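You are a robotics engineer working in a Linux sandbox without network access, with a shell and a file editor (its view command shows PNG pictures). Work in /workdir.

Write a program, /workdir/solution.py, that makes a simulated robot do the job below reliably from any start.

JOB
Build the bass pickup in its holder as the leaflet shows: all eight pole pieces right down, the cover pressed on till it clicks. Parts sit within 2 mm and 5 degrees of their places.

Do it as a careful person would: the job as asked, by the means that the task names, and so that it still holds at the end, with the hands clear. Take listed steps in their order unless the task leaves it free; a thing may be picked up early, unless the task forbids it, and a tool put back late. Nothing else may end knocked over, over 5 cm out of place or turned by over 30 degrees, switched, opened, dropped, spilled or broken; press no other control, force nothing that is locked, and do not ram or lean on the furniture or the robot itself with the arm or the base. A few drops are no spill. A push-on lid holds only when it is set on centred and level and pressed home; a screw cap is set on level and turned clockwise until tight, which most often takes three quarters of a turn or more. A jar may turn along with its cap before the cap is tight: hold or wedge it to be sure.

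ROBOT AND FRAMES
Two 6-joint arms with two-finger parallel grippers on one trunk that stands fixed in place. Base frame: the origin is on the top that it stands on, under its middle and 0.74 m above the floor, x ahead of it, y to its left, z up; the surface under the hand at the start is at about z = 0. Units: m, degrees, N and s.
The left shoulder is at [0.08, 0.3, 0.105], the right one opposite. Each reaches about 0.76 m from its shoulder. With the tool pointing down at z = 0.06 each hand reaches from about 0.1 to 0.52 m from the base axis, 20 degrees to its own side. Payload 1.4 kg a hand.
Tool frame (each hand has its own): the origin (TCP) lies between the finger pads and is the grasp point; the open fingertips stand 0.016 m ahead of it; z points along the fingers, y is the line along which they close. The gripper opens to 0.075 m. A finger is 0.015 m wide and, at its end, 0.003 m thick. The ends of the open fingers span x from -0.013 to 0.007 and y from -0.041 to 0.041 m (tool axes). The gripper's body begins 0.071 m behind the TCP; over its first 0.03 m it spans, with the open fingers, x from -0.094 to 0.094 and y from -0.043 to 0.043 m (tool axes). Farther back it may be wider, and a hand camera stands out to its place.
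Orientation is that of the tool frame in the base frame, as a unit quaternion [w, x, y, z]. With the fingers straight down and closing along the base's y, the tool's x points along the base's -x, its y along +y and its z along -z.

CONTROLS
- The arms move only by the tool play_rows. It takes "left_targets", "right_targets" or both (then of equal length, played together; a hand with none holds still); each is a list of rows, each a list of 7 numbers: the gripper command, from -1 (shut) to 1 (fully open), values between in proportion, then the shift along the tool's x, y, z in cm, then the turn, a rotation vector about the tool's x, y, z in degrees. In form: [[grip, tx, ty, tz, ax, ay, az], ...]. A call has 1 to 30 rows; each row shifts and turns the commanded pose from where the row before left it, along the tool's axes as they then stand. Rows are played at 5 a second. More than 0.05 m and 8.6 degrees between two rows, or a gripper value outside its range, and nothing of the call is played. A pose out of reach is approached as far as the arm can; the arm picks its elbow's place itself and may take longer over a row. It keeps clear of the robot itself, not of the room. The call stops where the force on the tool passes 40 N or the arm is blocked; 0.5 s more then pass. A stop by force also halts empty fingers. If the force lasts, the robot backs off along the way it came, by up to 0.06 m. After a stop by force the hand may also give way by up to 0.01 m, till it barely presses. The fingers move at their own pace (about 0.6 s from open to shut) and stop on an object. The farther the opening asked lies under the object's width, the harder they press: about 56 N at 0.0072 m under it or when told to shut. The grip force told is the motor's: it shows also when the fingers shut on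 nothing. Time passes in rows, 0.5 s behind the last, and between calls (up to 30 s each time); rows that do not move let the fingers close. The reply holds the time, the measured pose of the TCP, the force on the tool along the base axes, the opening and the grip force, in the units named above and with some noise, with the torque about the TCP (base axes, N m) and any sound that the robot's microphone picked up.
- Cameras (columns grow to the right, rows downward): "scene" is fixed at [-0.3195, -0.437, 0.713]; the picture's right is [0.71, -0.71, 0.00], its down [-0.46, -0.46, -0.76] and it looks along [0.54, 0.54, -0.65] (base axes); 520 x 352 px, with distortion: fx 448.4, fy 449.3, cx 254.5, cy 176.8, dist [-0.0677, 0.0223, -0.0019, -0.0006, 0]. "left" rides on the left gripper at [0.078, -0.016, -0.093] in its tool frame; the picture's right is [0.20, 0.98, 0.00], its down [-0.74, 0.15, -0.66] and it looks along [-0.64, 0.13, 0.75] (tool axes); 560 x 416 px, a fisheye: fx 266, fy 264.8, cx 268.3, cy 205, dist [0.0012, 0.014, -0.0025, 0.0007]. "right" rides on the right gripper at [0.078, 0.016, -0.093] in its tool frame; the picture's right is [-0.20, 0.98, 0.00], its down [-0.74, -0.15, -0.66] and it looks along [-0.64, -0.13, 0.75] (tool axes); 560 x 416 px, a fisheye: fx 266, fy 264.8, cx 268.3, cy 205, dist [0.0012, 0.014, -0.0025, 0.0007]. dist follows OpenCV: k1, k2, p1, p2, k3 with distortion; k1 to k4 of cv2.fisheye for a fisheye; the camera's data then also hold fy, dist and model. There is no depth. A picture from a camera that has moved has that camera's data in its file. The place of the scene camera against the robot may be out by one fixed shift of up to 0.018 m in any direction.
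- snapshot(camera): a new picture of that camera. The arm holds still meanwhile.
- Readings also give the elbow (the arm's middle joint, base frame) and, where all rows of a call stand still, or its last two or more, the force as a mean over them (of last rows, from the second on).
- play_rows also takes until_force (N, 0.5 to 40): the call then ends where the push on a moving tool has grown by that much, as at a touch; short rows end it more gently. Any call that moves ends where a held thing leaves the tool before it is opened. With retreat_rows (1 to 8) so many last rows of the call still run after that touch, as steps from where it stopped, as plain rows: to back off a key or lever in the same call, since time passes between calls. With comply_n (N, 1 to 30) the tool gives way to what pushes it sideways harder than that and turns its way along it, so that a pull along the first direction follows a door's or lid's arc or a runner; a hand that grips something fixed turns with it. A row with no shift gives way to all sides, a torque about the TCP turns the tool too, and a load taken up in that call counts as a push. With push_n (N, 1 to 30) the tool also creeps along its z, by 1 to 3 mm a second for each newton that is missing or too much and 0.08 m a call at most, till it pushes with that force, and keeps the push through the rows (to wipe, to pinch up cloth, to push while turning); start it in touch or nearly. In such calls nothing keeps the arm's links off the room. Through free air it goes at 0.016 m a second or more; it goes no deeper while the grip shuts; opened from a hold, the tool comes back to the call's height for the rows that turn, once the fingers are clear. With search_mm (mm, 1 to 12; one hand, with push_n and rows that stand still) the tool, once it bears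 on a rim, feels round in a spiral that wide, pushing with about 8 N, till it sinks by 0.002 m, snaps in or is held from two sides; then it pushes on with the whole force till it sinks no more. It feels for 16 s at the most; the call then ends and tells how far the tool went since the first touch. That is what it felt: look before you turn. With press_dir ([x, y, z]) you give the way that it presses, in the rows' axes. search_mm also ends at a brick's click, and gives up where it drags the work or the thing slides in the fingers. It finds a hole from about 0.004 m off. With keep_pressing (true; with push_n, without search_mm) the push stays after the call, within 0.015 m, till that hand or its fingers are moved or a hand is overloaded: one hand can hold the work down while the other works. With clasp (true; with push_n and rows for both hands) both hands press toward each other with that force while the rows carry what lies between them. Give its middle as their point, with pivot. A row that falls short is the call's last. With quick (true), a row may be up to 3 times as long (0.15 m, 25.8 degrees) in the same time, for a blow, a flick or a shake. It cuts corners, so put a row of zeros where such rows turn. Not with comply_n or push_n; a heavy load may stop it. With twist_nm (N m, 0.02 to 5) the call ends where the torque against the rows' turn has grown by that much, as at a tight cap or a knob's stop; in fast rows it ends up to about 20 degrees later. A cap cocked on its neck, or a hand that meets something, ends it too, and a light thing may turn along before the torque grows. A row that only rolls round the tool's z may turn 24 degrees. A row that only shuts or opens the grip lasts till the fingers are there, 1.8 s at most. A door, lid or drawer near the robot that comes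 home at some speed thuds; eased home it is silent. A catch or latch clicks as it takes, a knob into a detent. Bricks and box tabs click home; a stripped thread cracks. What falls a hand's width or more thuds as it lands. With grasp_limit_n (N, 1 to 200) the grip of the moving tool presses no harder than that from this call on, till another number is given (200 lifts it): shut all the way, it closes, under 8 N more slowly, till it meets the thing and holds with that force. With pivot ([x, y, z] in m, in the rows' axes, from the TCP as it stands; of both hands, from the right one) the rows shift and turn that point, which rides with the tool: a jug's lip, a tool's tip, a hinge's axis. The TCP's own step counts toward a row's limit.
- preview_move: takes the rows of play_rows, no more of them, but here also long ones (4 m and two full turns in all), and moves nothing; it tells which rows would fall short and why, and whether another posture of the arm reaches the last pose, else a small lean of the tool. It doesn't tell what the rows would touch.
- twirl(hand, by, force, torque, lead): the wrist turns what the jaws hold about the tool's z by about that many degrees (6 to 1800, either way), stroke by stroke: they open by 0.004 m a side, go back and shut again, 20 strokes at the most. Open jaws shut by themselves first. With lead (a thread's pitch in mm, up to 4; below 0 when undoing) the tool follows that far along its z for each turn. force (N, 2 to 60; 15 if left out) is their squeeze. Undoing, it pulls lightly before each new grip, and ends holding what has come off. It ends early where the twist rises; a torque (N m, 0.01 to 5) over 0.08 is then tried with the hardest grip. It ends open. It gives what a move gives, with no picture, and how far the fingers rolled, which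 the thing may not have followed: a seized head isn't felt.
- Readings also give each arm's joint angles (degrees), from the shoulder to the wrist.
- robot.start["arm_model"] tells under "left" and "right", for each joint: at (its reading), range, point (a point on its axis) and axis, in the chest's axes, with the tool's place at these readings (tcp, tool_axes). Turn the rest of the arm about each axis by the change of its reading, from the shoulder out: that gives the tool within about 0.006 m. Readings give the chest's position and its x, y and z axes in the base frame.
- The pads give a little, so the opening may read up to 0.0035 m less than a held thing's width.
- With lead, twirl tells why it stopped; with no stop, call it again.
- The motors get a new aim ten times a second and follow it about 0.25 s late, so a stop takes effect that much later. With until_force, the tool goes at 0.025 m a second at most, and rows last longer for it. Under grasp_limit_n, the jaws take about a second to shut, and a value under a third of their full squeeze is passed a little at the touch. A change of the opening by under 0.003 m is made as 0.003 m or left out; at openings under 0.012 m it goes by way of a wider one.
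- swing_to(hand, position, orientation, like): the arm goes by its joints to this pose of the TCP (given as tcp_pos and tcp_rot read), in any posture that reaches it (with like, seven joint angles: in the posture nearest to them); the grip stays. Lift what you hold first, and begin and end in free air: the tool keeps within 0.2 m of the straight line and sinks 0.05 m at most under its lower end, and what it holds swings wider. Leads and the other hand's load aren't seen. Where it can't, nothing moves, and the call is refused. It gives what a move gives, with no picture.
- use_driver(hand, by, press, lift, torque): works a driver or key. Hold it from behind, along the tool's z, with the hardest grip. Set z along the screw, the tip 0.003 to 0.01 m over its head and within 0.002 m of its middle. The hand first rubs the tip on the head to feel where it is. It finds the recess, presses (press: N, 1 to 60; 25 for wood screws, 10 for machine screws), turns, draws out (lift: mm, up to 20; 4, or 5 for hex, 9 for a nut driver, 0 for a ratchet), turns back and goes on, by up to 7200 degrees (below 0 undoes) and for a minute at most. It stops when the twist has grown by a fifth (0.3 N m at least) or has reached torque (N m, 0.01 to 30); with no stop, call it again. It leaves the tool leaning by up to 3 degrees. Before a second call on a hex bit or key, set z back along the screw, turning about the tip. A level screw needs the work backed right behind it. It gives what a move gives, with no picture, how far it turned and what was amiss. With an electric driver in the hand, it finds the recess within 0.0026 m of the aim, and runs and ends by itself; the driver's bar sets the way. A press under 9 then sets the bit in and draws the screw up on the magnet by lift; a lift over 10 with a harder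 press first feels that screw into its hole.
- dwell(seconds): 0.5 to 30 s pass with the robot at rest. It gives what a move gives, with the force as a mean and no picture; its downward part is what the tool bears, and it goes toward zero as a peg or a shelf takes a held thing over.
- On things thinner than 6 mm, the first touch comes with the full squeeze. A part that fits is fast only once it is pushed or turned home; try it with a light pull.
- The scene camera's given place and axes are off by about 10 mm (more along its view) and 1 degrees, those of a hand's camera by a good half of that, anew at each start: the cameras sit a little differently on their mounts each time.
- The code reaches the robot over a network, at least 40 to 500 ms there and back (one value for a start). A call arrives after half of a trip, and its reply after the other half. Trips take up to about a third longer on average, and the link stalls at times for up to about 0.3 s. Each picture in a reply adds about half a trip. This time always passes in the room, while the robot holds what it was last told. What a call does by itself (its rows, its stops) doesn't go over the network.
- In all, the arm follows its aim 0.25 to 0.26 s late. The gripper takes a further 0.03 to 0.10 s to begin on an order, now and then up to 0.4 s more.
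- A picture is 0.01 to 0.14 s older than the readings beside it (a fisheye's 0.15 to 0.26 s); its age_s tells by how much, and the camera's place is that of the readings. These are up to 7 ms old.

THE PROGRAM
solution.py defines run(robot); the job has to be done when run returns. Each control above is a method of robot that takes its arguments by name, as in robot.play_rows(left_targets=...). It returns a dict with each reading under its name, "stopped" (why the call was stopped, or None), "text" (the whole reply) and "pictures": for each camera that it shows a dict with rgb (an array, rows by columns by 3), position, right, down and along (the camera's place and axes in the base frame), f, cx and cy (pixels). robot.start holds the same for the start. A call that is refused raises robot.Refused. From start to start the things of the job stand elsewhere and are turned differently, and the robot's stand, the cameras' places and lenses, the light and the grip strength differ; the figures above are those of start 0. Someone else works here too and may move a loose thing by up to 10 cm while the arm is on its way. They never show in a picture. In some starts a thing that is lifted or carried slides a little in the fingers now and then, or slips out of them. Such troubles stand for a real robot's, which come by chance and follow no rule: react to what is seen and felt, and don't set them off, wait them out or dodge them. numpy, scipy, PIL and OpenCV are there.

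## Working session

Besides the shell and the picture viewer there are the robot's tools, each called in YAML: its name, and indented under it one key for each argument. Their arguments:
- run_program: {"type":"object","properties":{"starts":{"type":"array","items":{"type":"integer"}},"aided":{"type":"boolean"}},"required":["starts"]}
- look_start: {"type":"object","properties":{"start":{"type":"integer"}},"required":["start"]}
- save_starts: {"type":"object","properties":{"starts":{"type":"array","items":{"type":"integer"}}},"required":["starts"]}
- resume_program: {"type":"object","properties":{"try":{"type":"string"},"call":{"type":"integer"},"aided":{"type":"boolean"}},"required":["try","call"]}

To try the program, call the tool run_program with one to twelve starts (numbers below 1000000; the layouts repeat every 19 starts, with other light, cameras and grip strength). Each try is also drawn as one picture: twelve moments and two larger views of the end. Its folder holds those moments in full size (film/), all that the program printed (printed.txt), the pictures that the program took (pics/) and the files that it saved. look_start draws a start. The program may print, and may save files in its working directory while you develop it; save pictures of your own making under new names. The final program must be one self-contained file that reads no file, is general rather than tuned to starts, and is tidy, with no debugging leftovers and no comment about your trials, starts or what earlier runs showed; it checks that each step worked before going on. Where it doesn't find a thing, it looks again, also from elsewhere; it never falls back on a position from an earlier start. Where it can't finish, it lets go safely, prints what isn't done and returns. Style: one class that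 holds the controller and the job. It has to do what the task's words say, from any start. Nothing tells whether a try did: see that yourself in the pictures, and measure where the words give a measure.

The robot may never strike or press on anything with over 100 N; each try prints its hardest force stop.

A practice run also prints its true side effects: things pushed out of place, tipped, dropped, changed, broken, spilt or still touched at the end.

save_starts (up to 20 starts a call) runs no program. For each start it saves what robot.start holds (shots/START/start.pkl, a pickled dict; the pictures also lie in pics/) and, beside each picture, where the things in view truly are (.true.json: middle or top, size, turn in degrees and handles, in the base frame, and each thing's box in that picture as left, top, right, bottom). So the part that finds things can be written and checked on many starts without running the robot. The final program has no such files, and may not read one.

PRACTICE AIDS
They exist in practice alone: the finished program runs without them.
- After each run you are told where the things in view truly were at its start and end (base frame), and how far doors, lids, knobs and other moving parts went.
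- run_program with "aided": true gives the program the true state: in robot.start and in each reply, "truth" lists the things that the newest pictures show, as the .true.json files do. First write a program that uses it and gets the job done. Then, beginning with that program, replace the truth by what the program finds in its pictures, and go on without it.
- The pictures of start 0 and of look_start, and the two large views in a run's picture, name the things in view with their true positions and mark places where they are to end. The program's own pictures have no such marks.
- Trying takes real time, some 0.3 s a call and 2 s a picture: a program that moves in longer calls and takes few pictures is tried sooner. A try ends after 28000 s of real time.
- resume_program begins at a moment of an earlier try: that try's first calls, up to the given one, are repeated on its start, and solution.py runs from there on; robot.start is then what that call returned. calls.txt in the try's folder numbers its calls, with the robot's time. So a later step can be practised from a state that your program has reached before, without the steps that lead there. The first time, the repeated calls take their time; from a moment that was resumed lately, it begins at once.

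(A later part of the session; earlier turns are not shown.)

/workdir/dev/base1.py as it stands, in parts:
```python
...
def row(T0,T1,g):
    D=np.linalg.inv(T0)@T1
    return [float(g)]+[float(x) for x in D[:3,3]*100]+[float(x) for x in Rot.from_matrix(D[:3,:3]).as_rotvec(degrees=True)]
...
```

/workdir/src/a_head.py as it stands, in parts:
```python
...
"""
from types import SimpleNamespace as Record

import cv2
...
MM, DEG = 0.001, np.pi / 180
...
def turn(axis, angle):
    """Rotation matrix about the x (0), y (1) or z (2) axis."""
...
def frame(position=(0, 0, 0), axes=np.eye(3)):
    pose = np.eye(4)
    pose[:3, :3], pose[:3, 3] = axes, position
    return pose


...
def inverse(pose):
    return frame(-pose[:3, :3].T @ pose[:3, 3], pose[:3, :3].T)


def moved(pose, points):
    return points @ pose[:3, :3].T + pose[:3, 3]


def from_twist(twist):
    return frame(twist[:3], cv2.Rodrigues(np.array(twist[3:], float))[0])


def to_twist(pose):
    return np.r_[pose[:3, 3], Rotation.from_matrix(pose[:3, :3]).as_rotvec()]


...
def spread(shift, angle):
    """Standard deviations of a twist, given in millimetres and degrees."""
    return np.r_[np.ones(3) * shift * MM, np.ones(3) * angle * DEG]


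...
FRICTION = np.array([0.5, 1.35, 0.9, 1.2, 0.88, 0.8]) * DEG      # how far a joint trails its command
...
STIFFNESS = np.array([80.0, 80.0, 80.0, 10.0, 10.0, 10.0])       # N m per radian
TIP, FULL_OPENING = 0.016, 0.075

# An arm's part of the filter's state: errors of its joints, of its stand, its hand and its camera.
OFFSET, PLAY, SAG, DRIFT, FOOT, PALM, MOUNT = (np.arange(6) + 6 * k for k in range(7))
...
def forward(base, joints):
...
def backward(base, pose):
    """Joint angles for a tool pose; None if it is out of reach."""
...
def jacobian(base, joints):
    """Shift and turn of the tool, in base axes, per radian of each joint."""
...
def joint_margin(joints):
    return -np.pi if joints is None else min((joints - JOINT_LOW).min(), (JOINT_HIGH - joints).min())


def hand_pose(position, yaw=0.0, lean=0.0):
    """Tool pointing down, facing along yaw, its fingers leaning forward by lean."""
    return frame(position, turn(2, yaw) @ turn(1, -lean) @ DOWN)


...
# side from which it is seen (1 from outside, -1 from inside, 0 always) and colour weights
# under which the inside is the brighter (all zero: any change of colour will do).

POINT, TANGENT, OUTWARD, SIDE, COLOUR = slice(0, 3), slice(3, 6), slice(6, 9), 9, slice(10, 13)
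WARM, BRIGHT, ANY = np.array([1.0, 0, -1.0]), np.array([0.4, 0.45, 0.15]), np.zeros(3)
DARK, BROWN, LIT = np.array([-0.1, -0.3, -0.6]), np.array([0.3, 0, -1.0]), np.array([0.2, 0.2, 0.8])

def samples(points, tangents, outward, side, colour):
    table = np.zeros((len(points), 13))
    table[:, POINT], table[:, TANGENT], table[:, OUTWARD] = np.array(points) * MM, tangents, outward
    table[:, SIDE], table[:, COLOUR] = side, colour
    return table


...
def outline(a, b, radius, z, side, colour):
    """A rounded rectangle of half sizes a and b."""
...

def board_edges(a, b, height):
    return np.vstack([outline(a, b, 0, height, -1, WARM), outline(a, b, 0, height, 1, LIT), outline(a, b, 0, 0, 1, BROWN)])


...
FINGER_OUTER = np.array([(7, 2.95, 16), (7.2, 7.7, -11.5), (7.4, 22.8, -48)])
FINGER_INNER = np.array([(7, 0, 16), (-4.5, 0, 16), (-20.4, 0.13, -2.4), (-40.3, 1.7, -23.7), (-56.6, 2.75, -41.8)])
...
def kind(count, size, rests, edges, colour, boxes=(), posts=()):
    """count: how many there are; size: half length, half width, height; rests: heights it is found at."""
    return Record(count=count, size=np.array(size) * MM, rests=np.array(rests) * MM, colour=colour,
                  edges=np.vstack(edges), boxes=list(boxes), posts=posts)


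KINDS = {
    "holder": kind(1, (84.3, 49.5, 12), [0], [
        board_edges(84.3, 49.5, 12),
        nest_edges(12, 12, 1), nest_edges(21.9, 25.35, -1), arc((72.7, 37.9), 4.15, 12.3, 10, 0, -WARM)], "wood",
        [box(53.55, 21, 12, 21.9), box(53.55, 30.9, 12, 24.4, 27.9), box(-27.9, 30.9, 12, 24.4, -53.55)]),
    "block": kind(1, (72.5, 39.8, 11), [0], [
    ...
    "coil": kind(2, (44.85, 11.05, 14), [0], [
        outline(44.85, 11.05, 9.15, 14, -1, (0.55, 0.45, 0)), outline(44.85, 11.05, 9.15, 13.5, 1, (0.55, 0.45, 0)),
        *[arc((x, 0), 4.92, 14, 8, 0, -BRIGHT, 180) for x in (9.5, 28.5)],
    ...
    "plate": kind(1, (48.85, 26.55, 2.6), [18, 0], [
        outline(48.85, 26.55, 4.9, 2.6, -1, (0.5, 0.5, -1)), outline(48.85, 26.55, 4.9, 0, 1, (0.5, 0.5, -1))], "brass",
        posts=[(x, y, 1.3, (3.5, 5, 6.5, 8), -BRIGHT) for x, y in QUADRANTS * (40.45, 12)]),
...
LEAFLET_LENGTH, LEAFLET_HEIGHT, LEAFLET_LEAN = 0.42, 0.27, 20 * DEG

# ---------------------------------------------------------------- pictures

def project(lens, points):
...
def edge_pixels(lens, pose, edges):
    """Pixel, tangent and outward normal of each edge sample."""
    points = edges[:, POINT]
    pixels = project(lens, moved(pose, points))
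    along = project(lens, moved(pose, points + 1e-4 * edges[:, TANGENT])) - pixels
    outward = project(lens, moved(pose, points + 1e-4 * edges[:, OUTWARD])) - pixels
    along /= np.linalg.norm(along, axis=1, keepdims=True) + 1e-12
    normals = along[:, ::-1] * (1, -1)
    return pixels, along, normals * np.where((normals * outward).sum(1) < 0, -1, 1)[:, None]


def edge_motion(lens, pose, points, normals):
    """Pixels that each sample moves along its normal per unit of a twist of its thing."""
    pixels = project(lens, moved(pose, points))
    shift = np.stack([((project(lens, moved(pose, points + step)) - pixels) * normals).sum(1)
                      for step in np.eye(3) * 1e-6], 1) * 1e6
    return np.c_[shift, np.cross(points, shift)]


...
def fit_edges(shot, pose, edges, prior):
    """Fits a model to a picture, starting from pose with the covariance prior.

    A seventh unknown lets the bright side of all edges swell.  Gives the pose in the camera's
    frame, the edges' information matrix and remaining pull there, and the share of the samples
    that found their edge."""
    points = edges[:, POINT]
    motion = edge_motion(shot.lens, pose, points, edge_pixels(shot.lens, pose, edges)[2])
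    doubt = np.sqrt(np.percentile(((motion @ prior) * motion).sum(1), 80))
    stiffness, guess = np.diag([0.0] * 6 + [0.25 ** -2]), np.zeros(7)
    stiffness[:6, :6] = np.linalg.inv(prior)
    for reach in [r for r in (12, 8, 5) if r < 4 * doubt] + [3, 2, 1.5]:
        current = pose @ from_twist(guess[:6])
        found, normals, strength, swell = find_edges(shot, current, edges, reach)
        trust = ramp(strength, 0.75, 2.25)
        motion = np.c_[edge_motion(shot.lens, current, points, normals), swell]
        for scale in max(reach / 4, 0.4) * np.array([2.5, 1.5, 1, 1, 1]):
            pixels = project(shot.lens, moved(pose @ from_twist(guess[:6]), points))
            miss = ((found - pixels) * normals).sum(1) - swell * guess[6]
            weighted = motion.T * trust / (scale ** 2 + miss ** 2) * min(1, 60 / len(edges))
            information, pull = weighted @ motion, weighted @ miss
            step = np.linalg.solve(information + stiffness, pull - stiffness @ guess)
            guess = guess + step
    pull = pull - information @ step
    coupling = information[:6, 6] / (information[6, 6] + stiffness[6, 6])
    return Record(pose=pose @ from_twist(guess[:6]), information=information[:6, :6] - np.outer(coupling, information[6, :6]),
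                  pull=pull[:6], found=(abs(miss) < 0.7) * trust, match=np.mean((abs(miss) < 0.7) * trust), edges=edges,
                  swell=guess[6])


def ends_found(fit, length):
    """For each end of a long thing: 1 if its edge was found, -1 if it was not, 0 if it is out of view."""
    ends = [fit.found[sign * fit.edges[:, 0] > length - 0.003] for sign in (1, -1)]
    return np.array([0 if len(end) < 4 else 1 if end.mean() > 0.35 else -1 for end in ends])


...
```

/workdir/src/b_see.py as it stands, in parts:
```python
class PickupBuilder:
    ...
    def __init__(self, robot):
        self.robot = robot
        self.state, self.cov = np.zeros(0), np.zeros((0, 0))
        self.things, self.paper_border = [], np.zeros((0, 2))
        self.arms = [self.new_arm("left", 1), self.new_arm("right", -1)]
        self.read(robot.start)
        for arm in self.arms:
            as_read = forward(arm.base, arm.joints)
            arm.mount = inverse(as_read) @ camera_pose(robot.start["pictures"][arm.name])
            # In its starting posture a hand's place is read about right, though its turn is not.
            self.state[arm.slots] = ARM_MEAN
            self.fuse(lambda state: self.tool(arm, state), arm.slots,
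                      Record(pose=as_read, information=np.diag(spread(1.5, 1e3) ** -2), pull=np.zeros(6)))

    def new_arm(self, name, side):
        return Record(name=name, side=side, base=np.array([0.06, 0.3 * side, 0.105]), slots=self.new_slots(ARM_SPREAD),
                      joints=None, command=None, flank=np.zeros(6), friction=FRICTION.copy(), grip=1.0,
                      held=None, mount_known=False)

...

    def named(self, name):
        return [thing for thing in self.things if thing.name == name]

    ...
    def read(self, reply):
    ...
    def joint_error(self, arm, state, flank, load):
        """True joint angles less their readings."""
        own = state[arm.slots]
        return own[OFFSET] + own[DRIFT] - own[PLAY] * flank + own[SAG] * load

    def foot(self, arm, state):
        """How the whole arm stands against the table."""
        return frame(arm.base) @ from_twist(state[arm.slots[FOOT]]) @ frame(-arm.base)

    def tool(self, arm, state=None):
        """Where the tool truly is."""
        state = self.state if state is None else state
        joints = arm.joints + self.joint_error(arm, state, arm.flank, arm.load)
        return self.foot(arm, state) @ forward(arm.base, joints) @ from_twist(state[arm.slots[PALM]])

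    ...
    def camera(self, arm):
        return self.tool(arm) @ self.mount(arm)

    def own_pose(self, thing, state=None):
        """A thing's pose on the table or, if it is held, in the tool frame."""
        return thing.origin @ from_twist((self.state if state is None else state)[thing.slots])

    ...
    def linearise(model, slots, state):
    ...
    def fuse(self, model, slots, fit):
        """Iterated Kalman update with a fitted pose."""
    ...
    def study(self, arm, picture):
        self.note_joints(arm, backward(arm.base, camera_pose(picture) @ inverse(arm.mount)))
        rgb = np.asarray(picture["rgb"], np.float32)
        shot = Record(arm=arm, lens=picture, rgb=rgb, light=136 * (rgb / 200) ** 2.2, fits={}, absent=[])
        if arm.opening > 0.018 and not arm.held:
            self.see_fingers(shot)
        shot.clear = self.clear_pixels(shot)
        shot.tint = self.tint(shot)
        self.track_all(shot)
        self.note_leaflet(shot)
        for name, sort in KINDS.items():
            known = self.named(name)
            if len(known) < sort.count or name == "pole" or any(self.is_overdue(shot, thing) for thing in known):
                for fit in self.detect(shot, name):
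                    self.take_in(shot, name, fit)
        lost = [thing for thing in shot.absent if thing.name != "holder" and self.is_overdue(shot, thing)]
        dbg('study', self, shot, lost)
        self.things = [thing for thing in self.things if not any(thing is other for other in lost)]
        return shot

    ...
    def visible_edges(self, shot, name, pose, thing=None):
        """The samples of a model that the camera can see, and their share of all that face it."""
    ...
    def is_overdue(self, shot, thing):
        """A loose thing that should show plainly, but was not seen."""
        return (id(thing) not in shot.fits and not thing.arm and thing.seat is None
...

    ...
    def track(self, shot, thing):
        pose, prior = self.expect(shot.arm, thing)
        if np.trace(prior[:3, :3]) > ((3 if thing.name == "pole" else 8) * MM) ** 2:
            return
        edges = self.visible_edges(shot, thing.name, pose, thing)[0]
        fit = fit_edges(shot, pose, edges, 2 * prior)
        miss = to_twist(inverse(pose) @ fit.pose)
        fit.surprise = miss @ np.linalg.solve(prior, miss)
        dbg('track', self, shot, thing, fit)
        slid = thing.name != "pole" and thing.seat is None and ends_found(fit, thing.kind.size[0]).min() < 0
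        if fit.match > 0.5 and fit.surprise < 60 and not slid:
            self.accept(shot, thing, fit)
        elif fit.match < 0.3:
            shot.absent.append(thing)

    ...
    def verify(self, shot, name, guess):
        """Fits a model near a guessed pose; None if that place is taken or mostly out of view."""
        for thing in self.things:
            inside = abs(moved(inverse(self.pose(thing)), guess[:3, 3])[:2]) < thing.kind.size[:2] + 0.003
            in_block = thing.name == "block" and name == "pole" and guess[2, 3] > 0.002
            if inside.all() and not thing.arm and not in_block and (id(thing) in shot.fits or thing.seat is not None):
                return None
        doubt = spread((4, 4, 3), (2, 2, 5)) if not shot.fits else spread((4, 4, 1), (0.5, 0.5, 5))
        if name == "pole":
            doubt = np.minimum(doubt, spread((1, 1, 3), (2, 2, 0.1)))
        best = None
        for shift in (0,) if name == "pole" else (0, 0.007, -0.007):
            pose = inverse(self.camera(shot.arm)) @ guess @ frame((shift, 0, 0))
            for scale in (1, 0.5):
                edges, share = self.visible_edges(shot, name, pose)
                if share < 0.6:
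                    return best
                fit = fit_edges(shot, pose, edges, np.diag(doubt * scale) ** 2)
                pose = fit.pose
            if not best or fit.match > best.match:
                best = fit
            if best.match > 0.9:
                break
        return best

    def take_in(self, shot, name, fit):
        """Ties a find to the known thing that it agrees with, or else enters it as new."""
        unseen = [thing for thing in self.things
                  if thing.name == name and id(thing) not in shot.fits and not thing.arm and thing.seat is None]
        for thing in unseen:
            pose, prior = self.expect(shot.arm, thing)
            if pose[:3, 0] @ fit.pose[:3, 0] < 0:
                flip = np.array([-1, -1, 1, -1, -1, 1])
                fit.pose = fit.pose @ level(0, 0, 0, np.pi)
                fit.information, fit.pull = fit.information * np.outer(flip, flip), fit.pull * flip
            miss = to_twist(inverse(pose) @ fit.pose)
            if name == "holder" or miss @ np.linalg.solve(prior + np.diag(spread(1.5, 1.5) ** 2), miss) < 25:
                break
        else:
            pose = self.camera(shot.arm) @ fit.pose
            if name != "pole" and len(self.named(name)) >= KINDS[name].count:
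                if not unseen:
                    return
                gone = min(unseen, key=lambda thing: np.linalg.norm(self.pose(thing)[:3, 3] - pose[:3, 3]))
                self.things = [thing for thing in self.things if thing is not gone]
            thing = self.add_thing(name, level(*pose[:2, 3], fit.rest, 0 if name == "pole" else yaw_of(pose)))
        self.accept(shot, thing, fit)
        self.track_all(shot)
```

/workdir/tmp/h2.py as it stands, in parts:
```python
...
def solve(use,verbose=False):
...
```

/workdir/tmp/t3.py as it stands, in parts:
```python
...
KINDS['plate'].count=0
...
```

View /workdir/tmp/a.png

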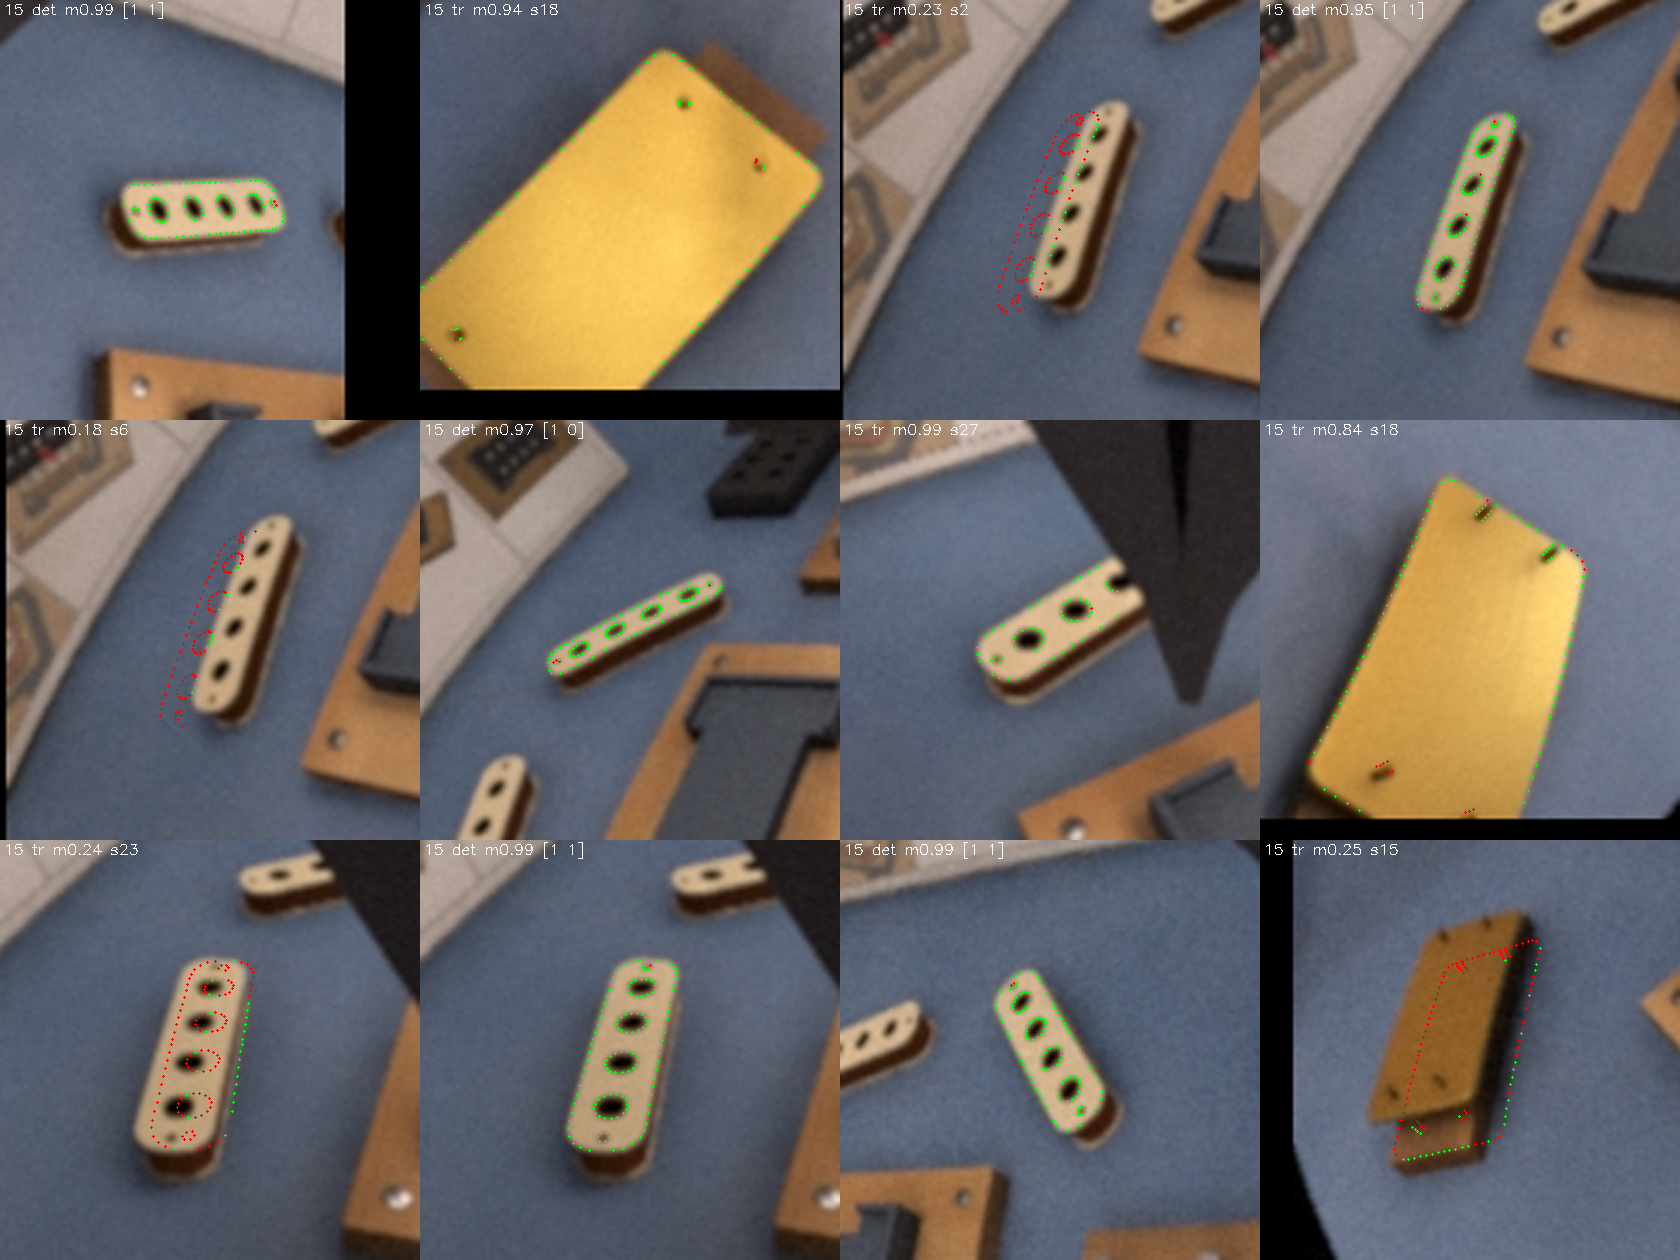

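```bash
cd /workdir; sed -i "/KINDS\['plate'\].count=0/d; s/f.count/len(f.edges)/" tmp/t3.py; python3 tmp/t3.py 15 | grep -v pole | head -30
```

```text
  det coil [424.75  46.7 ] 1.36 0.99
-- left []
-- left []
  det plate [206.14 177.47] 0.91 0.89
-- left []
  plate  r206 m0.94/0.98 n 98 s 18 miss [12.42  1.78  5.13] [-1.17  0.28  0.36] depth -4.3 sd [3.04 6.46 1.53 0.54 0.45 0.28]
  coil   r341 m0.23/0.99 n136 s  2 miss [-4.4  -8.7  -8.46] [-0.63  0.32  0.47] depth 4.7 sd [2.32 1.54 1.35 0.32 0.36 0.32]
  det coil [405.79  53.02] 1.59 0.95
  coil   r343 m0.18/0.99 n111 s  6 miss [-3.71 -9.13 -5.42] [-1.37 -0.52  0.24] depth 3.5 sd [2.32 1.53 0.73 0.29 0.28 0.32]
  det coil [395.79 -69.48] 1.38 0.97
-- left ['coil', 'coil']
  coil   r263 m0.99/1.00 n 76 s 27 miss [ 8.72 -1.67 -2.75] [ 0.04 -0.22 -0.91] depth 8.0 sd [1.7  1.57 0.93 0.3  0.29 0.44]
  det block [ 297.12 -165.66] 1.40 0.88
-- left []
  plate  r216 m0.84/0.97 n102 s 18 miss [-0.98  1.19  1.93] [-1.24 -2.4   0.28] depth -1.2 sd [0.93 0.77 0.71 0.32 0.27 0.23]
  coil   r256 m0.24/0.99 n136 s 23 miss [ 8.57 -1.68 -1.87] [-1.2  -1.41 -1.88] depth 5.3 sd [0.65 0.68 0.86 0.26 0.25 0.34]
  det coil [425.87  52.33] 1.54 0.99
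-- left []
  det block [ 299.35 -175.81] 1.89 0.92
  det coil [411.54 -70.98] 1.65 0.99
  det cover [ 389.04 -225.98] 1.32 0.74
-- right []
  cover  r286 m0.95/0.95 n 67 s  2 miss [-0.26 -0.15 -2.24] [-0.33 -0.65 -0.3 ] depth 1.6 sd [2.04 1.89 1.27 0.36 0.37 0.34]
-- right []
  block  r292 m0.96/0.97 n221 s  4 miss [-1.07  1.56  0.83] [-0.18  0.11  0.08] depth -0.2 sd [1.57 1.49 1.09 0.38 0.36 0.26]
  cover  r314 m0.97/0.97 n168 s  3 miss [ 1.33  1.12 -1.3 ] [ 0.36 -0.67  0.17] depth 2.1 sd [0.41 0.37 0.59 0.3  0.27 0.28]
-- right []
  block  r251 m0.99/0.99 n150 s  1 miss [0.43 0.27 0.11] [ 0.01 -0.47 -0.05] depth 0.1 sd [1.26 1.05 0.79 0.26 0.31 0.21]
  cover  r318 m0.89/0.92 n 38 s  1 miss [ 2.36  0.06 -2.51] [0.23 0.17 0.07] depth 3.4 sd [0.32 0.36 0.49 0.24 0.25 0.24]
  coil   r335 m0.99/0.99 n136 s  2 miss [ 1.84  0.28 -1.74] [ 0.12 -0.14 -0.03] depth 2.5 sd [0.52 0.35 0.52 0.26 0.24 0.29]
```

```bash
cd /workdir; python3 - <<'E'
p='src/a_head.py';s=open(p).read()
s=s.replace('''# under which the inside is the brighter (all zero: any change of colour will do).

POINT, TANGENT, OUTWARD, SIDE, COLOUR = slice(0, 3), slice(3, 6), slice(6, 9), 9, slice(10, 13)''','''# under which the inside is the brighter (all zero: any change of colour will do), and a weight.

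POINT, TANGENT, OUTWARD, SIDE, COLOUR, WEIGHT = slice(0, 3), slice(3, 6), slice(6, 9), 9, slice(10, 13), 13''')
s=s.replace("table = np.zeros((len(points), 13))","table = np.ones((len(points), 14))")
s=s.replace('''def board_edges(''','''def doubtful(edges):
    edges[:, WEIGHT] = 0.05
    return edges


def board_edges(''')
s=s.replace('''outline(48.85, 26.55, 4.9, 2.6, -1, (0.5, 0.5, -1)), outline(48.85, 26.55, 4.9, 0, 1, (0.5, 0.5, -1))], "brass",''','''outline(48.85, 26.55, 4.9, 2.6, -1, YELLOW), *[doubtful(outline(48.85, 26.55, 4.9, z, 1, YELLOW)) for z in (0, 2.6)]], "brass",''')
s=s.replace("DARK, BROWN, LIT = ","YELLOW, CREAM = np.array([0.5, 0.5, -1.0]), np.array([0.55, 0.45, 0])\nDARK, BROWN, LIT = ")
s=s.replace("-1, (0.55, 0.45, 0))","-1, CREAM)").replace(" 1, (0.55, 0.45, 0))"," 1, CREAM)")
s=s.replace("weighted = motion.T * trust / (scale ** 2 + miss ** 2) * min(1, 60 / len(edges))","weighted = motion.T * weights * trust / (scale ** 2 + miss ** 2) * min(1, 60 / weights.sum())")
s=s.replace('''    points = edges[:, POINT]
    motion = edge_motion(shot.lens''','''    points, weights = edges[:, POINT], edges[:, WEIGHT]
    motion = edge_motion(shot.lens''')
s=s.replace("match=np.mean((abs(miss) < 0.7) * trust)","match=np.average((abs(miss) < 0.7) * trust, weights=weights)")
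s=s.replace("1 if end.mean() > 0.35","1 if end.mean() > 0.3")
open(p,'w').write(s)
p='src/b_see.py';s=open(p).read()
s=s.replace('''        if fit.match > 0.5 and fit.surprise < 60 and not slid:
            self.accept''','''        if fit.match > 0.5 and not slid:
            if fit.surprise > 16:
                self.loosen(thing, spread((10, 10, 0), (0, 0, 5)) if not thing.arm else spread(3, 3))
            self.accept''')
s=s.replace('''    def named(self''','''    def loosen(self, thing, deviations):
        """Allows for a thing having shifted."""
        self.cov[thing.slots, thing.slots] += deviations ** 2

    def named(self''')
a=s.index("        best = None\n        for shift in");b=s.index("    def take_in(")
s=s[:a]+'''        best = None
        for shift in (0,) if name == "pole" else (0, 0.007, -0.007, 0.014, -0.014):
            pose = inverse(self.camera(shot.arm)) @ guess @ frame((shift, 0, 0))
            for scale in (1, 0.5):
                edges, share = self.visible_edges(shot, name, pose)
                if share < 0.6:
                    return best
                fit = fit_edges(shot, pose, edges, np.diag(doubt * scale) ** 2)
                pose = fit.pose
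            if not best or fit.match > best.match:
                best = fit
            if best.match > 0.93 or best.match < 0.3:
                break
        return best

'''+s[b:]
s=s.replace("miss) < 25:","miss) < 16:")
s=s.replace('''lost = [thing for thing in shot.absent if thing.name != "holder" and self.is_overdue(shot, thing)]''','''lost = [thing for thing in self.things if id(thing) in shot.absent and thing.name != "holder" and self.is_overdue(shot, thing)]''')
s=s.replace("shot.absent.append(thing)","shot.absent.add(id(thing))").replace("absent=[])","absent=set())")
open(p,'w').write(s)
E
export OMP_NUM_THREADS=1; (python3 tmp/t5.py 0 > tmp/o0 2>&1 &  python3 tmp/t5.py 1 > tmp/o1 2>&1; wait); cat tmp/o0 tmp/o1 | sed 's/leaf.*//'
```

```text
0 4s maxerr 2.0 miss [] false [] 
2 5s maxerr 1.5 miss [] false [] 
4 5s maxerr 2.5 miss [] false [] 
6 5s maxerr 1.4 miss [] false [] 
8 5s maxerr 2.6 miss [] false [] 
10 4s maxerr 2.4 miss [] false [] 
12 4s maxerr 2.3 miss [] false [] 
14 4s maxerr 2.1 miss [] false [] 
16 4s maxerr 1.8 miss [] false [] 
18 5s maxerr 2.6 miss [] false [] 
plate 18 match [0.89 0.92 0.94 0.97 0.98] surprise [1.41 2.98 4.46 5.43]
  det True 14 [0.62 0.74 0.83 0.91 0.97 0.98 0.99 1.  ]
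  det False 29 [0.01 0.02 0.03 0.08 0.25 0.42 0.49 0.96]
pole 157 match [0.5  0.62 0.68 0.75 0.82] surprise [2.27 3.62 5.07 7.52]
  det True 84 [0.4  0.65 0.7  0.78 0.86 0.93 0.96 0.96]
  det False 26 [0.03 0.09 0.13 0.17 0.25 0.35 0.46 0.6 ]
    lost [('pole', array([ 0.38, -0.26]))]
1 4s maxerr 3.1 miss [] false [('pole', array([ 0.39, -0.26, -0.  ]), 1)] 
3 4s maxerr 1.4 miss [] false [] 
5 4s maxerr 2.6 miss [] false [] 
7 5s maxerr 1.8 miss [] false [] 
9 5s maxerr 1.8 miss [] false [] 
11 4s maxerr 2.2 miss [] false [] 
13 4s maxerr 1.8 miss [('pole', [0.221, -0.225])] false [] 
15 5s maxerr 2.6 miss [('pole', [0.135, -0.079])] false [] 
17 3s maxerr 2.8 miss [] false [] 
plate 24 match [0.47 0.79 0.89 0.91 0.97] surprise [1.85 2.93 3.92 7.99]
  det True 14 [0.16 0.5  0.68 0.91 0.97 1.   1.   1.  ]
  det False 30 [0.03 0.04 0.04 0.13 0.21 0.34 0.43 0.96]
pole 150 match [0.16 0.54 0.64 0.71 0.79] surprise [1.99 3.47 5.89 9.24]
  det True 75 [0.49 0.64 0.67 0.75 0.82 0.89 0.93 0.96]
  det False 17 [0.11 0.14 0.14 0.16 0.23 0.4  0.44 0.46]
```

```bash
cd /workdir; python3 - <<'E'
p='src/a_head.py';s=open(p).read()
s=s.replace('from types import SimpleNamespace as Record\n','from itertools import combinations\nfrom types import SimpleNamespace as Record\n')
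s=s.replace('''# ---------------------------------------------------------------- pictures
''','''# ---------------------------------------------------------------- gripping and keeping clear

PINCH = np.array([0, 0, 0.012])      # the point between the pads that a part is held at
GRIP_LINE = {"plate": -0.004, "coil": 0.0095, "pole": 0.0125, "cover": 0.008}      # fingertips over a part's foot
MAST_RADIUS = 0.05


def grip_pose(name, yaw, lean):
    """The tool's pose in the frame of the part that it holds."""
    tips = 0.004 * np.cos(lean) + max(0.007 * np.sin(lean), -0.0045 * np.sin(lean))
    return hand_pose((0, 0, GRIP_LINE[name] + tips), yaw, lean) @ frame(-PINCH)


def hand_points(opening):
    """Points on the fingers, the gripper's body, its camera and the wrist, in the tool frame."""
    points = [(x, y, z) for x in np.linspace(-94, 94, 9) for y in (-45, -20, 0, 20, 45) for z in (-69, -105)]
    points += [(45 * np.cos(a) - 44, 45 * np.sin(a), z) for a in np.arange(8) * 45 * DEG for z in (-150, -200, -250)]
    for z in (16, 12, 8, 3, -3, -10, -18, -28, -40, -55):
        far = np.interp(-z, -FINGER_INNER[1:, 2], FINGER_INNER[1:, 0])
        thick = np.interp(-z, -FINGER_OUTER[:, 2], FINGER_OUTER[:, 1])
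        points += [(x, side * (opening / 2 / MM + y), z) for x in np.linspace(far, 7, 3 + round(-far / 7))
                   for y in (0, thick) for side in (1, -1)]
    return np.array(points) * MM


def body_points(name):
    a, b, height = KINDS[name].size
    return np.array([(x, y, z) for x in np.linspace(-a, a, 2 + round(a / 0.006))
                     for y in np.linspace(-b, b, 2 + round(b / 0.006)) for z in (0, height)])


def box_distance(points, bounds):
    beyond = np.maximum(bounds[0] - points, points - bounds[1])
    return (np.linalg.norm(beyond.clip(0), axis=1) + beyond.max(1).clip(None, 0)).min()


# ---------------------------------------------------------------- pictures
''')
open(p,'w').write(s)
E
cat > src/c_move.py <<'E'

    # ------------------------------------------------------------ moving

    def readings_for(self, arm, pose, flank=np.zeros(6)):
        """The joint readings at which the tool truly has this pose; None if it is out of reach."""
        palm = from_twist(self.state[arm.slots[PALM]])
        joints = backward(arm.base, inverse(self.foot(arm, self.state)) @ pose @ inverse(palm))
        return None if joints is None else joints - self.joint_error(arm, self.state, flank, arm.load)

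    def tool_at(self, arm, joints):
        """Where the tool would truly be at other readings."""
        joints = joints + self.joint_error(arm, self.state, arm.flank, arm.load)
        return self.foot(arm, self.state) @ forward(arm.base, joints) @ from_twist(self.state[arm.slots[PALM]])

    def swing(self, arm, joints):
        """Sets the commanded pose outright; the rows are reckoned from it."""
        pose = forward(arm.base, joints)
        x, y, z, w = Rotation.from_matrix(pose[:3, :3]).as_quat()
        reply = self.robot.swing_to(hand=arm.name, position=pose[:3, 3].tolist(), orientation=[float(v) for v in (w, x, y, z)])
        arm.command = joints.copy()
        self.read(reply)

    def play(self, arm, commands, rest=0, **options):
        """Leads the joints' commands through the given ones, then rests for some rows."""
        rows = []
        for command in commands:
            whole = to_twist(inverse(forward(arm.base, arm.command)) @ forward(arm.base, command))
            count = 1 + int(max(np.linalg.norm(whole[:3]) / 0.04, np.linalg.norm(whole[3:]) / (7.5 * DEG),
                                abs(command - arm.command).max() / (9 * DEG)))
            poses = [forward(arm.base, joints) for joints in np.linspace(arm.command, command, count + 1)]
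            rows += [to_twist(inverse(a) @ b) / spread(10, 1) for a, b in zip(poses, poses[1:])]
            arm.command = command.copy()
        rows = [[float(arm.grip), *row.tolist()] for row in rows + [np.zeros(6)] * rest]
        for first in range(0, len(rows), 30):
            reply = self.robot.play_rows(**{arm.name + "_targets": rows[first:first + 30]}, **options)
            self.read(reply)
            self.heard += reply["text"]
            dbg('played', self, arm, reply)
            if reply["stopped"] or "short" in reply["text"]:
                self.swing(arm, arm.joints)
                return False
        return True

    def glide(self, arm, path, rest=1):
        """Follows a path of joint readings, each command leading its joint by the friction."""
        last, lead, commands = arm.joints, arm.command - arm.joints, []
        for joints in path:
            moving = abs(joints - last) > 0.03 * DEG
            lead = np.where(moving, arm.friction * np.sign(joints - last), lead)
            if not commands:
                commands.append(last + 0.8 * lead)
            commands.append(joints + lead)
            last = joints
        return self.play(arm, commands, rest)

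    def set_grip(self, arm, opening, **options):
        arm.grip = np.clip(2 * opening / FULL_OPENING - 1, -1, 1)
        self.play(arm, [], 1, **options)

    def lifted(self, arm, joints, height):
        """The posture with the tool at least that high; the hand leans outward where it has to."""
        pose = forward(arm.base, joints)
        if pose[2, 3] >= height:
            return joints
        for lean in np.arange(0, 40, 2) * DEG:
            tip = turn(2, joints[0]) @ turn(1, -lean) @ turn(2, -joints[0])
            higher = backward(arm.base, frame((*pose[:2, 3], height), tip @ pose[:3, :3]))
            if joint_margin(higher) > min(3.5 * DEG, joint_margin(joints) - DEG):
                return higher
        return joints

    def upright_path(self, arm, joints, height):
        """From a posture straight up to a height."""
        start = forward(arm.base, joints)[2, 3]
        return [self.lifted(arm, joints, z) for z in np.linspace(start, max(start, height), 2 + int(max(0, height - start) / 0.02))]

    def level_path(self, arm, stations):
        path = []
        for a, b in zip(stations, stations[1:]):
            count = 1 + int(max(abs(b - a).max() / (7 * DEG), abs(b - a)[:3].max() / (5 * DEG)))
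            path += [self.lifted(arm, joints, TRAVEL_HEIGHT) for joints in np.linspace(a, b, count + 1)[1:]]
        return path

    def travel(self, arm, goal):
        """Up, across and down to the readings goal, drawing the arm in where the way is not clear."""
        other = self.arms[arm.side > 0]
        if not other.parked:
            self.park(other)
        self.cross(arm, goal)
        arm.parked = False

    def cross(self, arm, goal):
        up, down = self.upright_path(arm, arm.joints, TRAVEL_HEIGHT), self.upright_path(arm, goal, TRAVEL_HEIGHT)[::-1]
        points, best = self.arm_points(arm, arm.opening, arm.held), (-np.inf,)
        for radius in (None, 0.32, 0.24):
            stations = [up[-1], down[0]]
            if radius:
                drawn_in = backward(arm.base, hand_pose(arm.base + (radius, 0, 0), 0, 10 * DEG))
                stations[1:1] = [np.r_[joints[0], drawn_in[1:5], joints[5]] for joints in stations]
            path = self.level_path(arm, stations)
            room = min([self.room(moved(self.tool_at(arm, joints), points), [arm.held]) for joints in path[:-1]], default=1)
            if room > best[0]:
                best = room, path
            if room > 0.012:
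                break
        dbg('cross', self, arm, best[0], radius)
        return self.glide(arm, up[1:] + best[1] + down[1:])

    def park(self, arm):
        arm.parked = True
        self.cross(arm, backward(arm.base, hand_pose((0.24, 0.41 * arm.side, 0.125), 30 * DEG * arm.side)))

    def arm_points(self, arm, opening, held=None):
        points = hand_points(opening)
        return np.vstack([points, moved(self.own_pose(held), body_points(held.name))]) if held else points

    def room(self, points, spared=()):
        """Least distance of some points from the mast, the leaflet and the things."""
        gaps = [np.hypot(points[:, 0], points[:, 1]).min() - MAST_RADIUS - 0.005]
        if self.leaflet:
            pose, half = self.leaflet
            sheet = np.array([(0, -half, 0), (0.2, half, LEAFLET_HEIGHT / np.cos(LEAFLET_LEAN))])
            gaps.append(box_distance(moved(inverse(pose @ frame(axes=turn(1, LEAFLET_LEAN))), points), sheet) - 0.005)
        low = points[points[:, 2] < 0.075]
        for thing in self.things if len(low) else ():
            if not thing.arm and not any(thing is other for other in spared):
                local = moved(inverse(self.own_pose(thing)), low)
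                a, b, height = thing.kind.size
                if thing.name == "pole":
                    local = np.c_[np.hypot(local[:, 0], local[:, 1]), np.zeros(len(low)), local[:, 2]]
                gaps += [box_distance(local, bounds) for bounds in [np.array([(-a, -b, 0), (a, b, height)]), *thing.kind.boxes]]
        return min(gaps)

    # ------------------------------------------------------------ fine moves
    # A joint jumps as it breaks loose, so small corrections are made with a run-up, by the few
    # joints that serve best.  The last millimetres downward are left to the shoulder alone.

    def over(self, arm, goal, gap):
        """Readings from which the shoulder, going down by gap, brings the tool to goal."""
        joints = self.readings_for(arm, goal)
        return joints - SHOULDER * gap / np.linalg.norm(goal[:2, 3] - arm.base[:2] - 0.02 * turn(2, joints[0])[:2, 0])

    def on_arrival(self, arm, goal, point):
        """Readings at which the shoulder has brought a point of the tool to its height, and the miss there."""
        joints = arm.joints.copy()
        for _ in range(3):
            pose = self.tool_at(arm, joints)
            miss = np.r_[moved(goal, point) - moved(pose, point), to_twist(goal @ inverse(pose))[3:]]
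            motion = jacobian(arm.base, joints)
            motion[:3] += np.cross(motion[3:].T, pose[:3, :3] @ point).T
            joints[1] += miss[2] / motion[2, 1]
        return joints, miss, motion

    def settle(self, arm, goal, point, tolerance, tries=6):
        """Lines the tool up over goal; tolerance is the miss of point and of the turn that will do."""
        for attempt in range(tries + 1):
            _, miss, motion = self.on_arrival(arm, goal, point)
            dbg('settle', self, arm, attempt, miss)
            miss, motion = miss / tolerance, motion / tolerance[:, None]
            if np.linalg.norm(miss) < 1 + 0.1 * attempt or attempt == tries:
                return attempt
            flank, options = np.where(arm.flank < 0, -1, 1), []
            free = [0, 3, 4, 5] + [2] * (flank[2] > 0 or np.linalg.norm(miss) > 6)
            for chosen in (list(some) for count in range(1, 6) for some in combinations(free, count)):
                step = np.zeros(6)
                step[chosen + [1]] = np.linalg.lstsq(motion[:, chosen + [1]], miss, rcond=None)[0]
                step[1] = 0
                scatter = np.sum((motion[[0, 1, 3, 4, 5]][:, chosen] * 0.1 * DEG) ** 2)
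                left = miss - motion @ step
                options.append((np.sum(np.delete(left - motion[:, 1] * left[2] / motion[2, 1], 2) ** 2) + scatter, step))
            self.nudge(arm, min(options, key=lambda option: option[0])[1], flank)

    def nudge(self, arm, step, flank):
        """Turns some joints by a small step, arriving on the flank that they are on."""
        moving, target = step != 0, arm.joints + step
        hold = arm.joints + 0.7 * arm.friction * flank
        back = moving & (step * flank < 0.7 * RUN_UP)
        commands = [np.where(back, target - (RUN_UP + arm.friction) * flank, hold)] * 2 if back.any() else []
        commands += [np.where(moving, np.where(back, target - RUN_UP * flank, arm.joints) + 0.7 * arm.friction * flank, hold),
                     np.where(moving, target + arm.friction * flank, hold)]
        self.play(arm, commands, 1)
        dbg('nudge', self, arm, step, target, flank)
        arm.friction += moving * 0.7 * ((target - arm.joints) * flank).clip(-0.3 * DEG, 0.3 * DEG)
        arm.friction = arm.friction.clip(0.4 * FRICTION, 1.8 * FRICTION)

    def lower(self, arm, goal, point, beyond=0.0):
        """Goes down to goal by the shoulder, or tries to go beyond it; gives the height left over."""
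        joints, _, motion = self.on_arrival(arm, goal, point)
        hold = arm.joints + 0.7 * arm.friction * np.where(arm.flank < 0, -1, 1)
        start, end = arm.joints[1] + 0.7 * arm.friction[1], joints[1] + arm.friction[1] - beyond / motion[2, 1]
        count = 2 + int(abs((end - start) * motion[2, 1]) / 0.005)
        self.play(arm, [np.where(SHOULDER, angle, hold) for angle in np.linspace(start, end, count)], 1)
        return moved(self.tool(arm), point)[2] - moved(goal, point)[2]

    def rise(self, arm, height):
        """Goes up a little by the shoulder alone."""
        step = height / jacobian(arm.base, arm.joints)[2, 1]
        hold = arm.joints + 0.5 * arm.friction * arm.flank
        angles = arm.joints[1] - arm.friction[1] + np.linspace(0, step, 2 + int(height / 0.008))
        self.play(arm, [np.where(SHOULDER, angle, hold) for angle in angles], 1)

    def press(self, arm, point, force, travel=0.0):
        """Pushes straight down through a point of the tool, by leading each joint as far as its load asks."""
        motion = jacobian(arm.base, arm.joints)
        motion[:3] += np.cross(motion[3:].T, forward(arm.base, arm.joints)[:3, :3] @ point).T
        descent = np.linalg.solve(motion, (0, 0, -1.0, 0, 0, 0))
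        start = arm.joints + 0.8 * arm.friction * np.tanh(descent / 0.5)
        end = start + descent * travel - motion[2] * force / STIFFNESS
        return self.play(arm, np.linspace(start, end, 2 + int(force / 4 + travel / 0.004)), 2)

    def ease(self, arm):
        """Takes the push off."""
        self.play(arm, np.linspace(arm.command, arm.joints + 0.3 * arm.friction * arm.flank, 3)[1:])
E
python3 - <<'E'
p='/workdir/src/a_head.py';s=open(p).read()
s=s.replace("TIP, FULL_OPENING = 0.016, 0.075\n","SHOULDER = np.eye(6)[1]\nRUN_UP = 0.9 * DEG\nFULL_OPENING, TRAVEL_HEIGHT = 0.075, 0.095\n")
open(p,'w').write(s)
p='/workdir/src/b_see.py';s=open(p).read()
s=s.replace("self.things, self.paper_border = [], np.zeros((0, 2))","self.things, self.paper_border, self.leaflet, self.heard = [], np.zeros((0, 2)), None, \"\"")
s=s.replace("held=None, mount_known=False)","held=None, mount_known=False, parked=True)")
s=s.replace('''    def loosen(self''','''    def rebase(self, thing, arm):
        """Carries a thing's estimate over into an arm's tool frame or (None) back into the table's."""
        def model(state):
            pose = self.own_pose(thing, state)
            return inverse(self.tool(arm, state)) @ pose if arm else self.tool(thing.arm, state) @ pose
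        slots = np.r_[(arm or thing.arm).slots, thing.slots]
        pose, slope = self.linearise(model, slots, self.state)
        self.cov[thing.slots, :] = slope @ self.cov[slots, :]
        self.cov[:, thing.slots] = self.cov[:, slots] @ slope.T
        self.state[thing.slots] = 0
        (arm or thing.arm).held = thing if arm else None
        thing.origin, thing.arm = pose, arm

    def pin(self, thing, pose, deviations, parent=None):
        """Tells the filter that a thing has this pose in its frame, or on a parent thing."""
        def model(state):
            return (inverse(self.own_pose(parent, state)) if parent else np.eye(4)) @ self.own_pose(thing, state)
        self.fuse(model, np.r_[parent.slots, thing.slots] if parent else thing.slots,
                  Record(pose=pose, information=np.diag(deviations ** -2), pull=np.zeros(6)))

    def loosen(self''')
open(p,'w').write(s)
E
grep -n "TIP" src/*.py; python3 - <<'E'
import pickle
L=pickle.load(open('/workdir/runs/009_start1/log.pkl','rb'))
print(L[5][2].keys());print(L[5][2]['text']);
for l in L:
    if l[0]=='snapshot': print(l[2].keys(),l[2]['text']);break
E
head -12 runs/009_start1/calls.txt
```

```text
dict_keys(['stopped', 'text', 'taken', 'truth', 'pictures'])
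taken
dict_keys(['stopped', 'text', 'taken', 'truth', 'pictures']) taken
1 1.2 s swing_to
2 2.7 s swing_to
3 4.3 s play_rows
4 5.6 s play_rows
5 6.6 s play_rows
6 6.9 s snapshot
7 8.0 s play_rows
8 9.1 s play_rows
9 10.1 s play_rows
10 11.1 s play_rows
11 12.1 s play_rows
12 12.4 s snapshot
```

```bash
cd /workdir; python3 - <<'E'
import pickle,glob,collections
L=pickle.load(open('/workdir/runs/009_start1/log.pkl','rb'))
print(list(L[4][2].keys()));print(L[4][2]['text']);
c=collections.Counter()
for f in glob.glob('runs/00[3-6]*/log.pkl')+['runs/007_start0/log.pkl']:
    for l in pickle.load(open(f,'rb')):
        if l[2]:
            for t in l[2]['text'].split('\n'):
                if not t.startswith(('left_','right_','time_s','chest','left joints allow','right joints allow')): c[l[0],t[:400]]+=1
            if l[2].get('stopped'): c['STOP',l[2]['stopped']]+=1
for k,v in list(c.items())[:25]: print(v,k)
E
```

```text
['stopped', 'text', 'time_s', 'left_tcp_pos', 'left_tcp_rot', 'left_contact_force', 'left_moment', 'left_gripper_width', 'left_grasp_force', 'left_joint angles', 'left_elbow', 'right_tcp_pos', 'right_tcp_rot', 'right_contact_force', 'right_moment', 'right_gripper_width', 'right_grasp_force', 'right_joint angles', 'right_elbow', "left joints allow a turn about the tool's z of", 'chest position', 'chest axes', 'truth', 'pictures']
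time_s: 6.6
left_tcp_pos: [0.3099, 0.0815, 0.0617]
left_tcp_rot: [-0.006, 0.715, 0.7, 0.001]
left_contact_force: [0.0, 1.0, -1.0]
left_moment: [-0.06, 0.04, 0.02]
left_gripper_width: 0.0116
left_grasp_force: 0.0
left_joint angles: [46.6, 21.6, 0.0, 93.3, 65.7, 90.1, -44.7]
left_elbow: [0.1411, 0.2151, 0.3511]
right_tcp_pos: [0.2999, -0.3573, 0.1102]
right_tcp_rot: [-0.006, 0.005, 1.0, 0.006]
right_contact_force: [4.0, 0.1, 2.9]
right_moment: [0.04, 0.08, -0.1]
right_gripper_width: 0.075
right_grasp_force: 0.0
right_joint angles: [-11.9, 4.7, 0.0, 103.2, 72.9, 89.4, -11.2]
right_elbow: [0.1009, -0.3092, 0.368]
left joints allow a turn about the tool's z of: [70.0, -170.0]
chest position: [-0.0, -0.0001, 0.1051]
chest axes: [[1.0, 0.0, 0.0], [0.0, 1.0, 0.0], [0.0, 0.0, 1.0]]
104 ('snapshot', 'taken')
1 ('play_rows', "left hand out of reach, approached as far as the arm can: row 4 (row 4: the arm would meet the robot's body; short by 0.006 m and 6.0 degrees)")
1 ('play_rows', "left hand out of reach, approached as far as the arm can: row 2 (row 2: the arm would meet the robot's body; short by 0.005 m and 4.0 degrees)")
1 ('play_rows', 'right hand out of reach, approached as far as the arm can: row 9 (row 9: the arm would meet the other arm; short by 0.0 m and 6.0 degrees)')
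1 ('play_rows', 'right hand out of reach, approached as far as the arm can: row 2 (row 2: the arm would meet the other arm; short by 0.002 m and 3.0 degrees)')
1 ('play_rows', 'right hand out of reach, approached as far as the arm can: row 1 (row 1: the arm would meet the other arm; short by 0.003 m and 2.0 degrees)')
1 ('play_rows', 'right hand out of reach, approached as far as the arm can: row 2 (row 2: the arm would meet the other arm; short by 0.0 m and 6.0 degrees)')
1 ('preview_move', 'right hand would fall short: row 2 (row 2: joint 4, 6 at its end (1 is at the shoulder); short by 0.001 m and 84.0 degrees; no clear posture reaches the last pose from here)')
```

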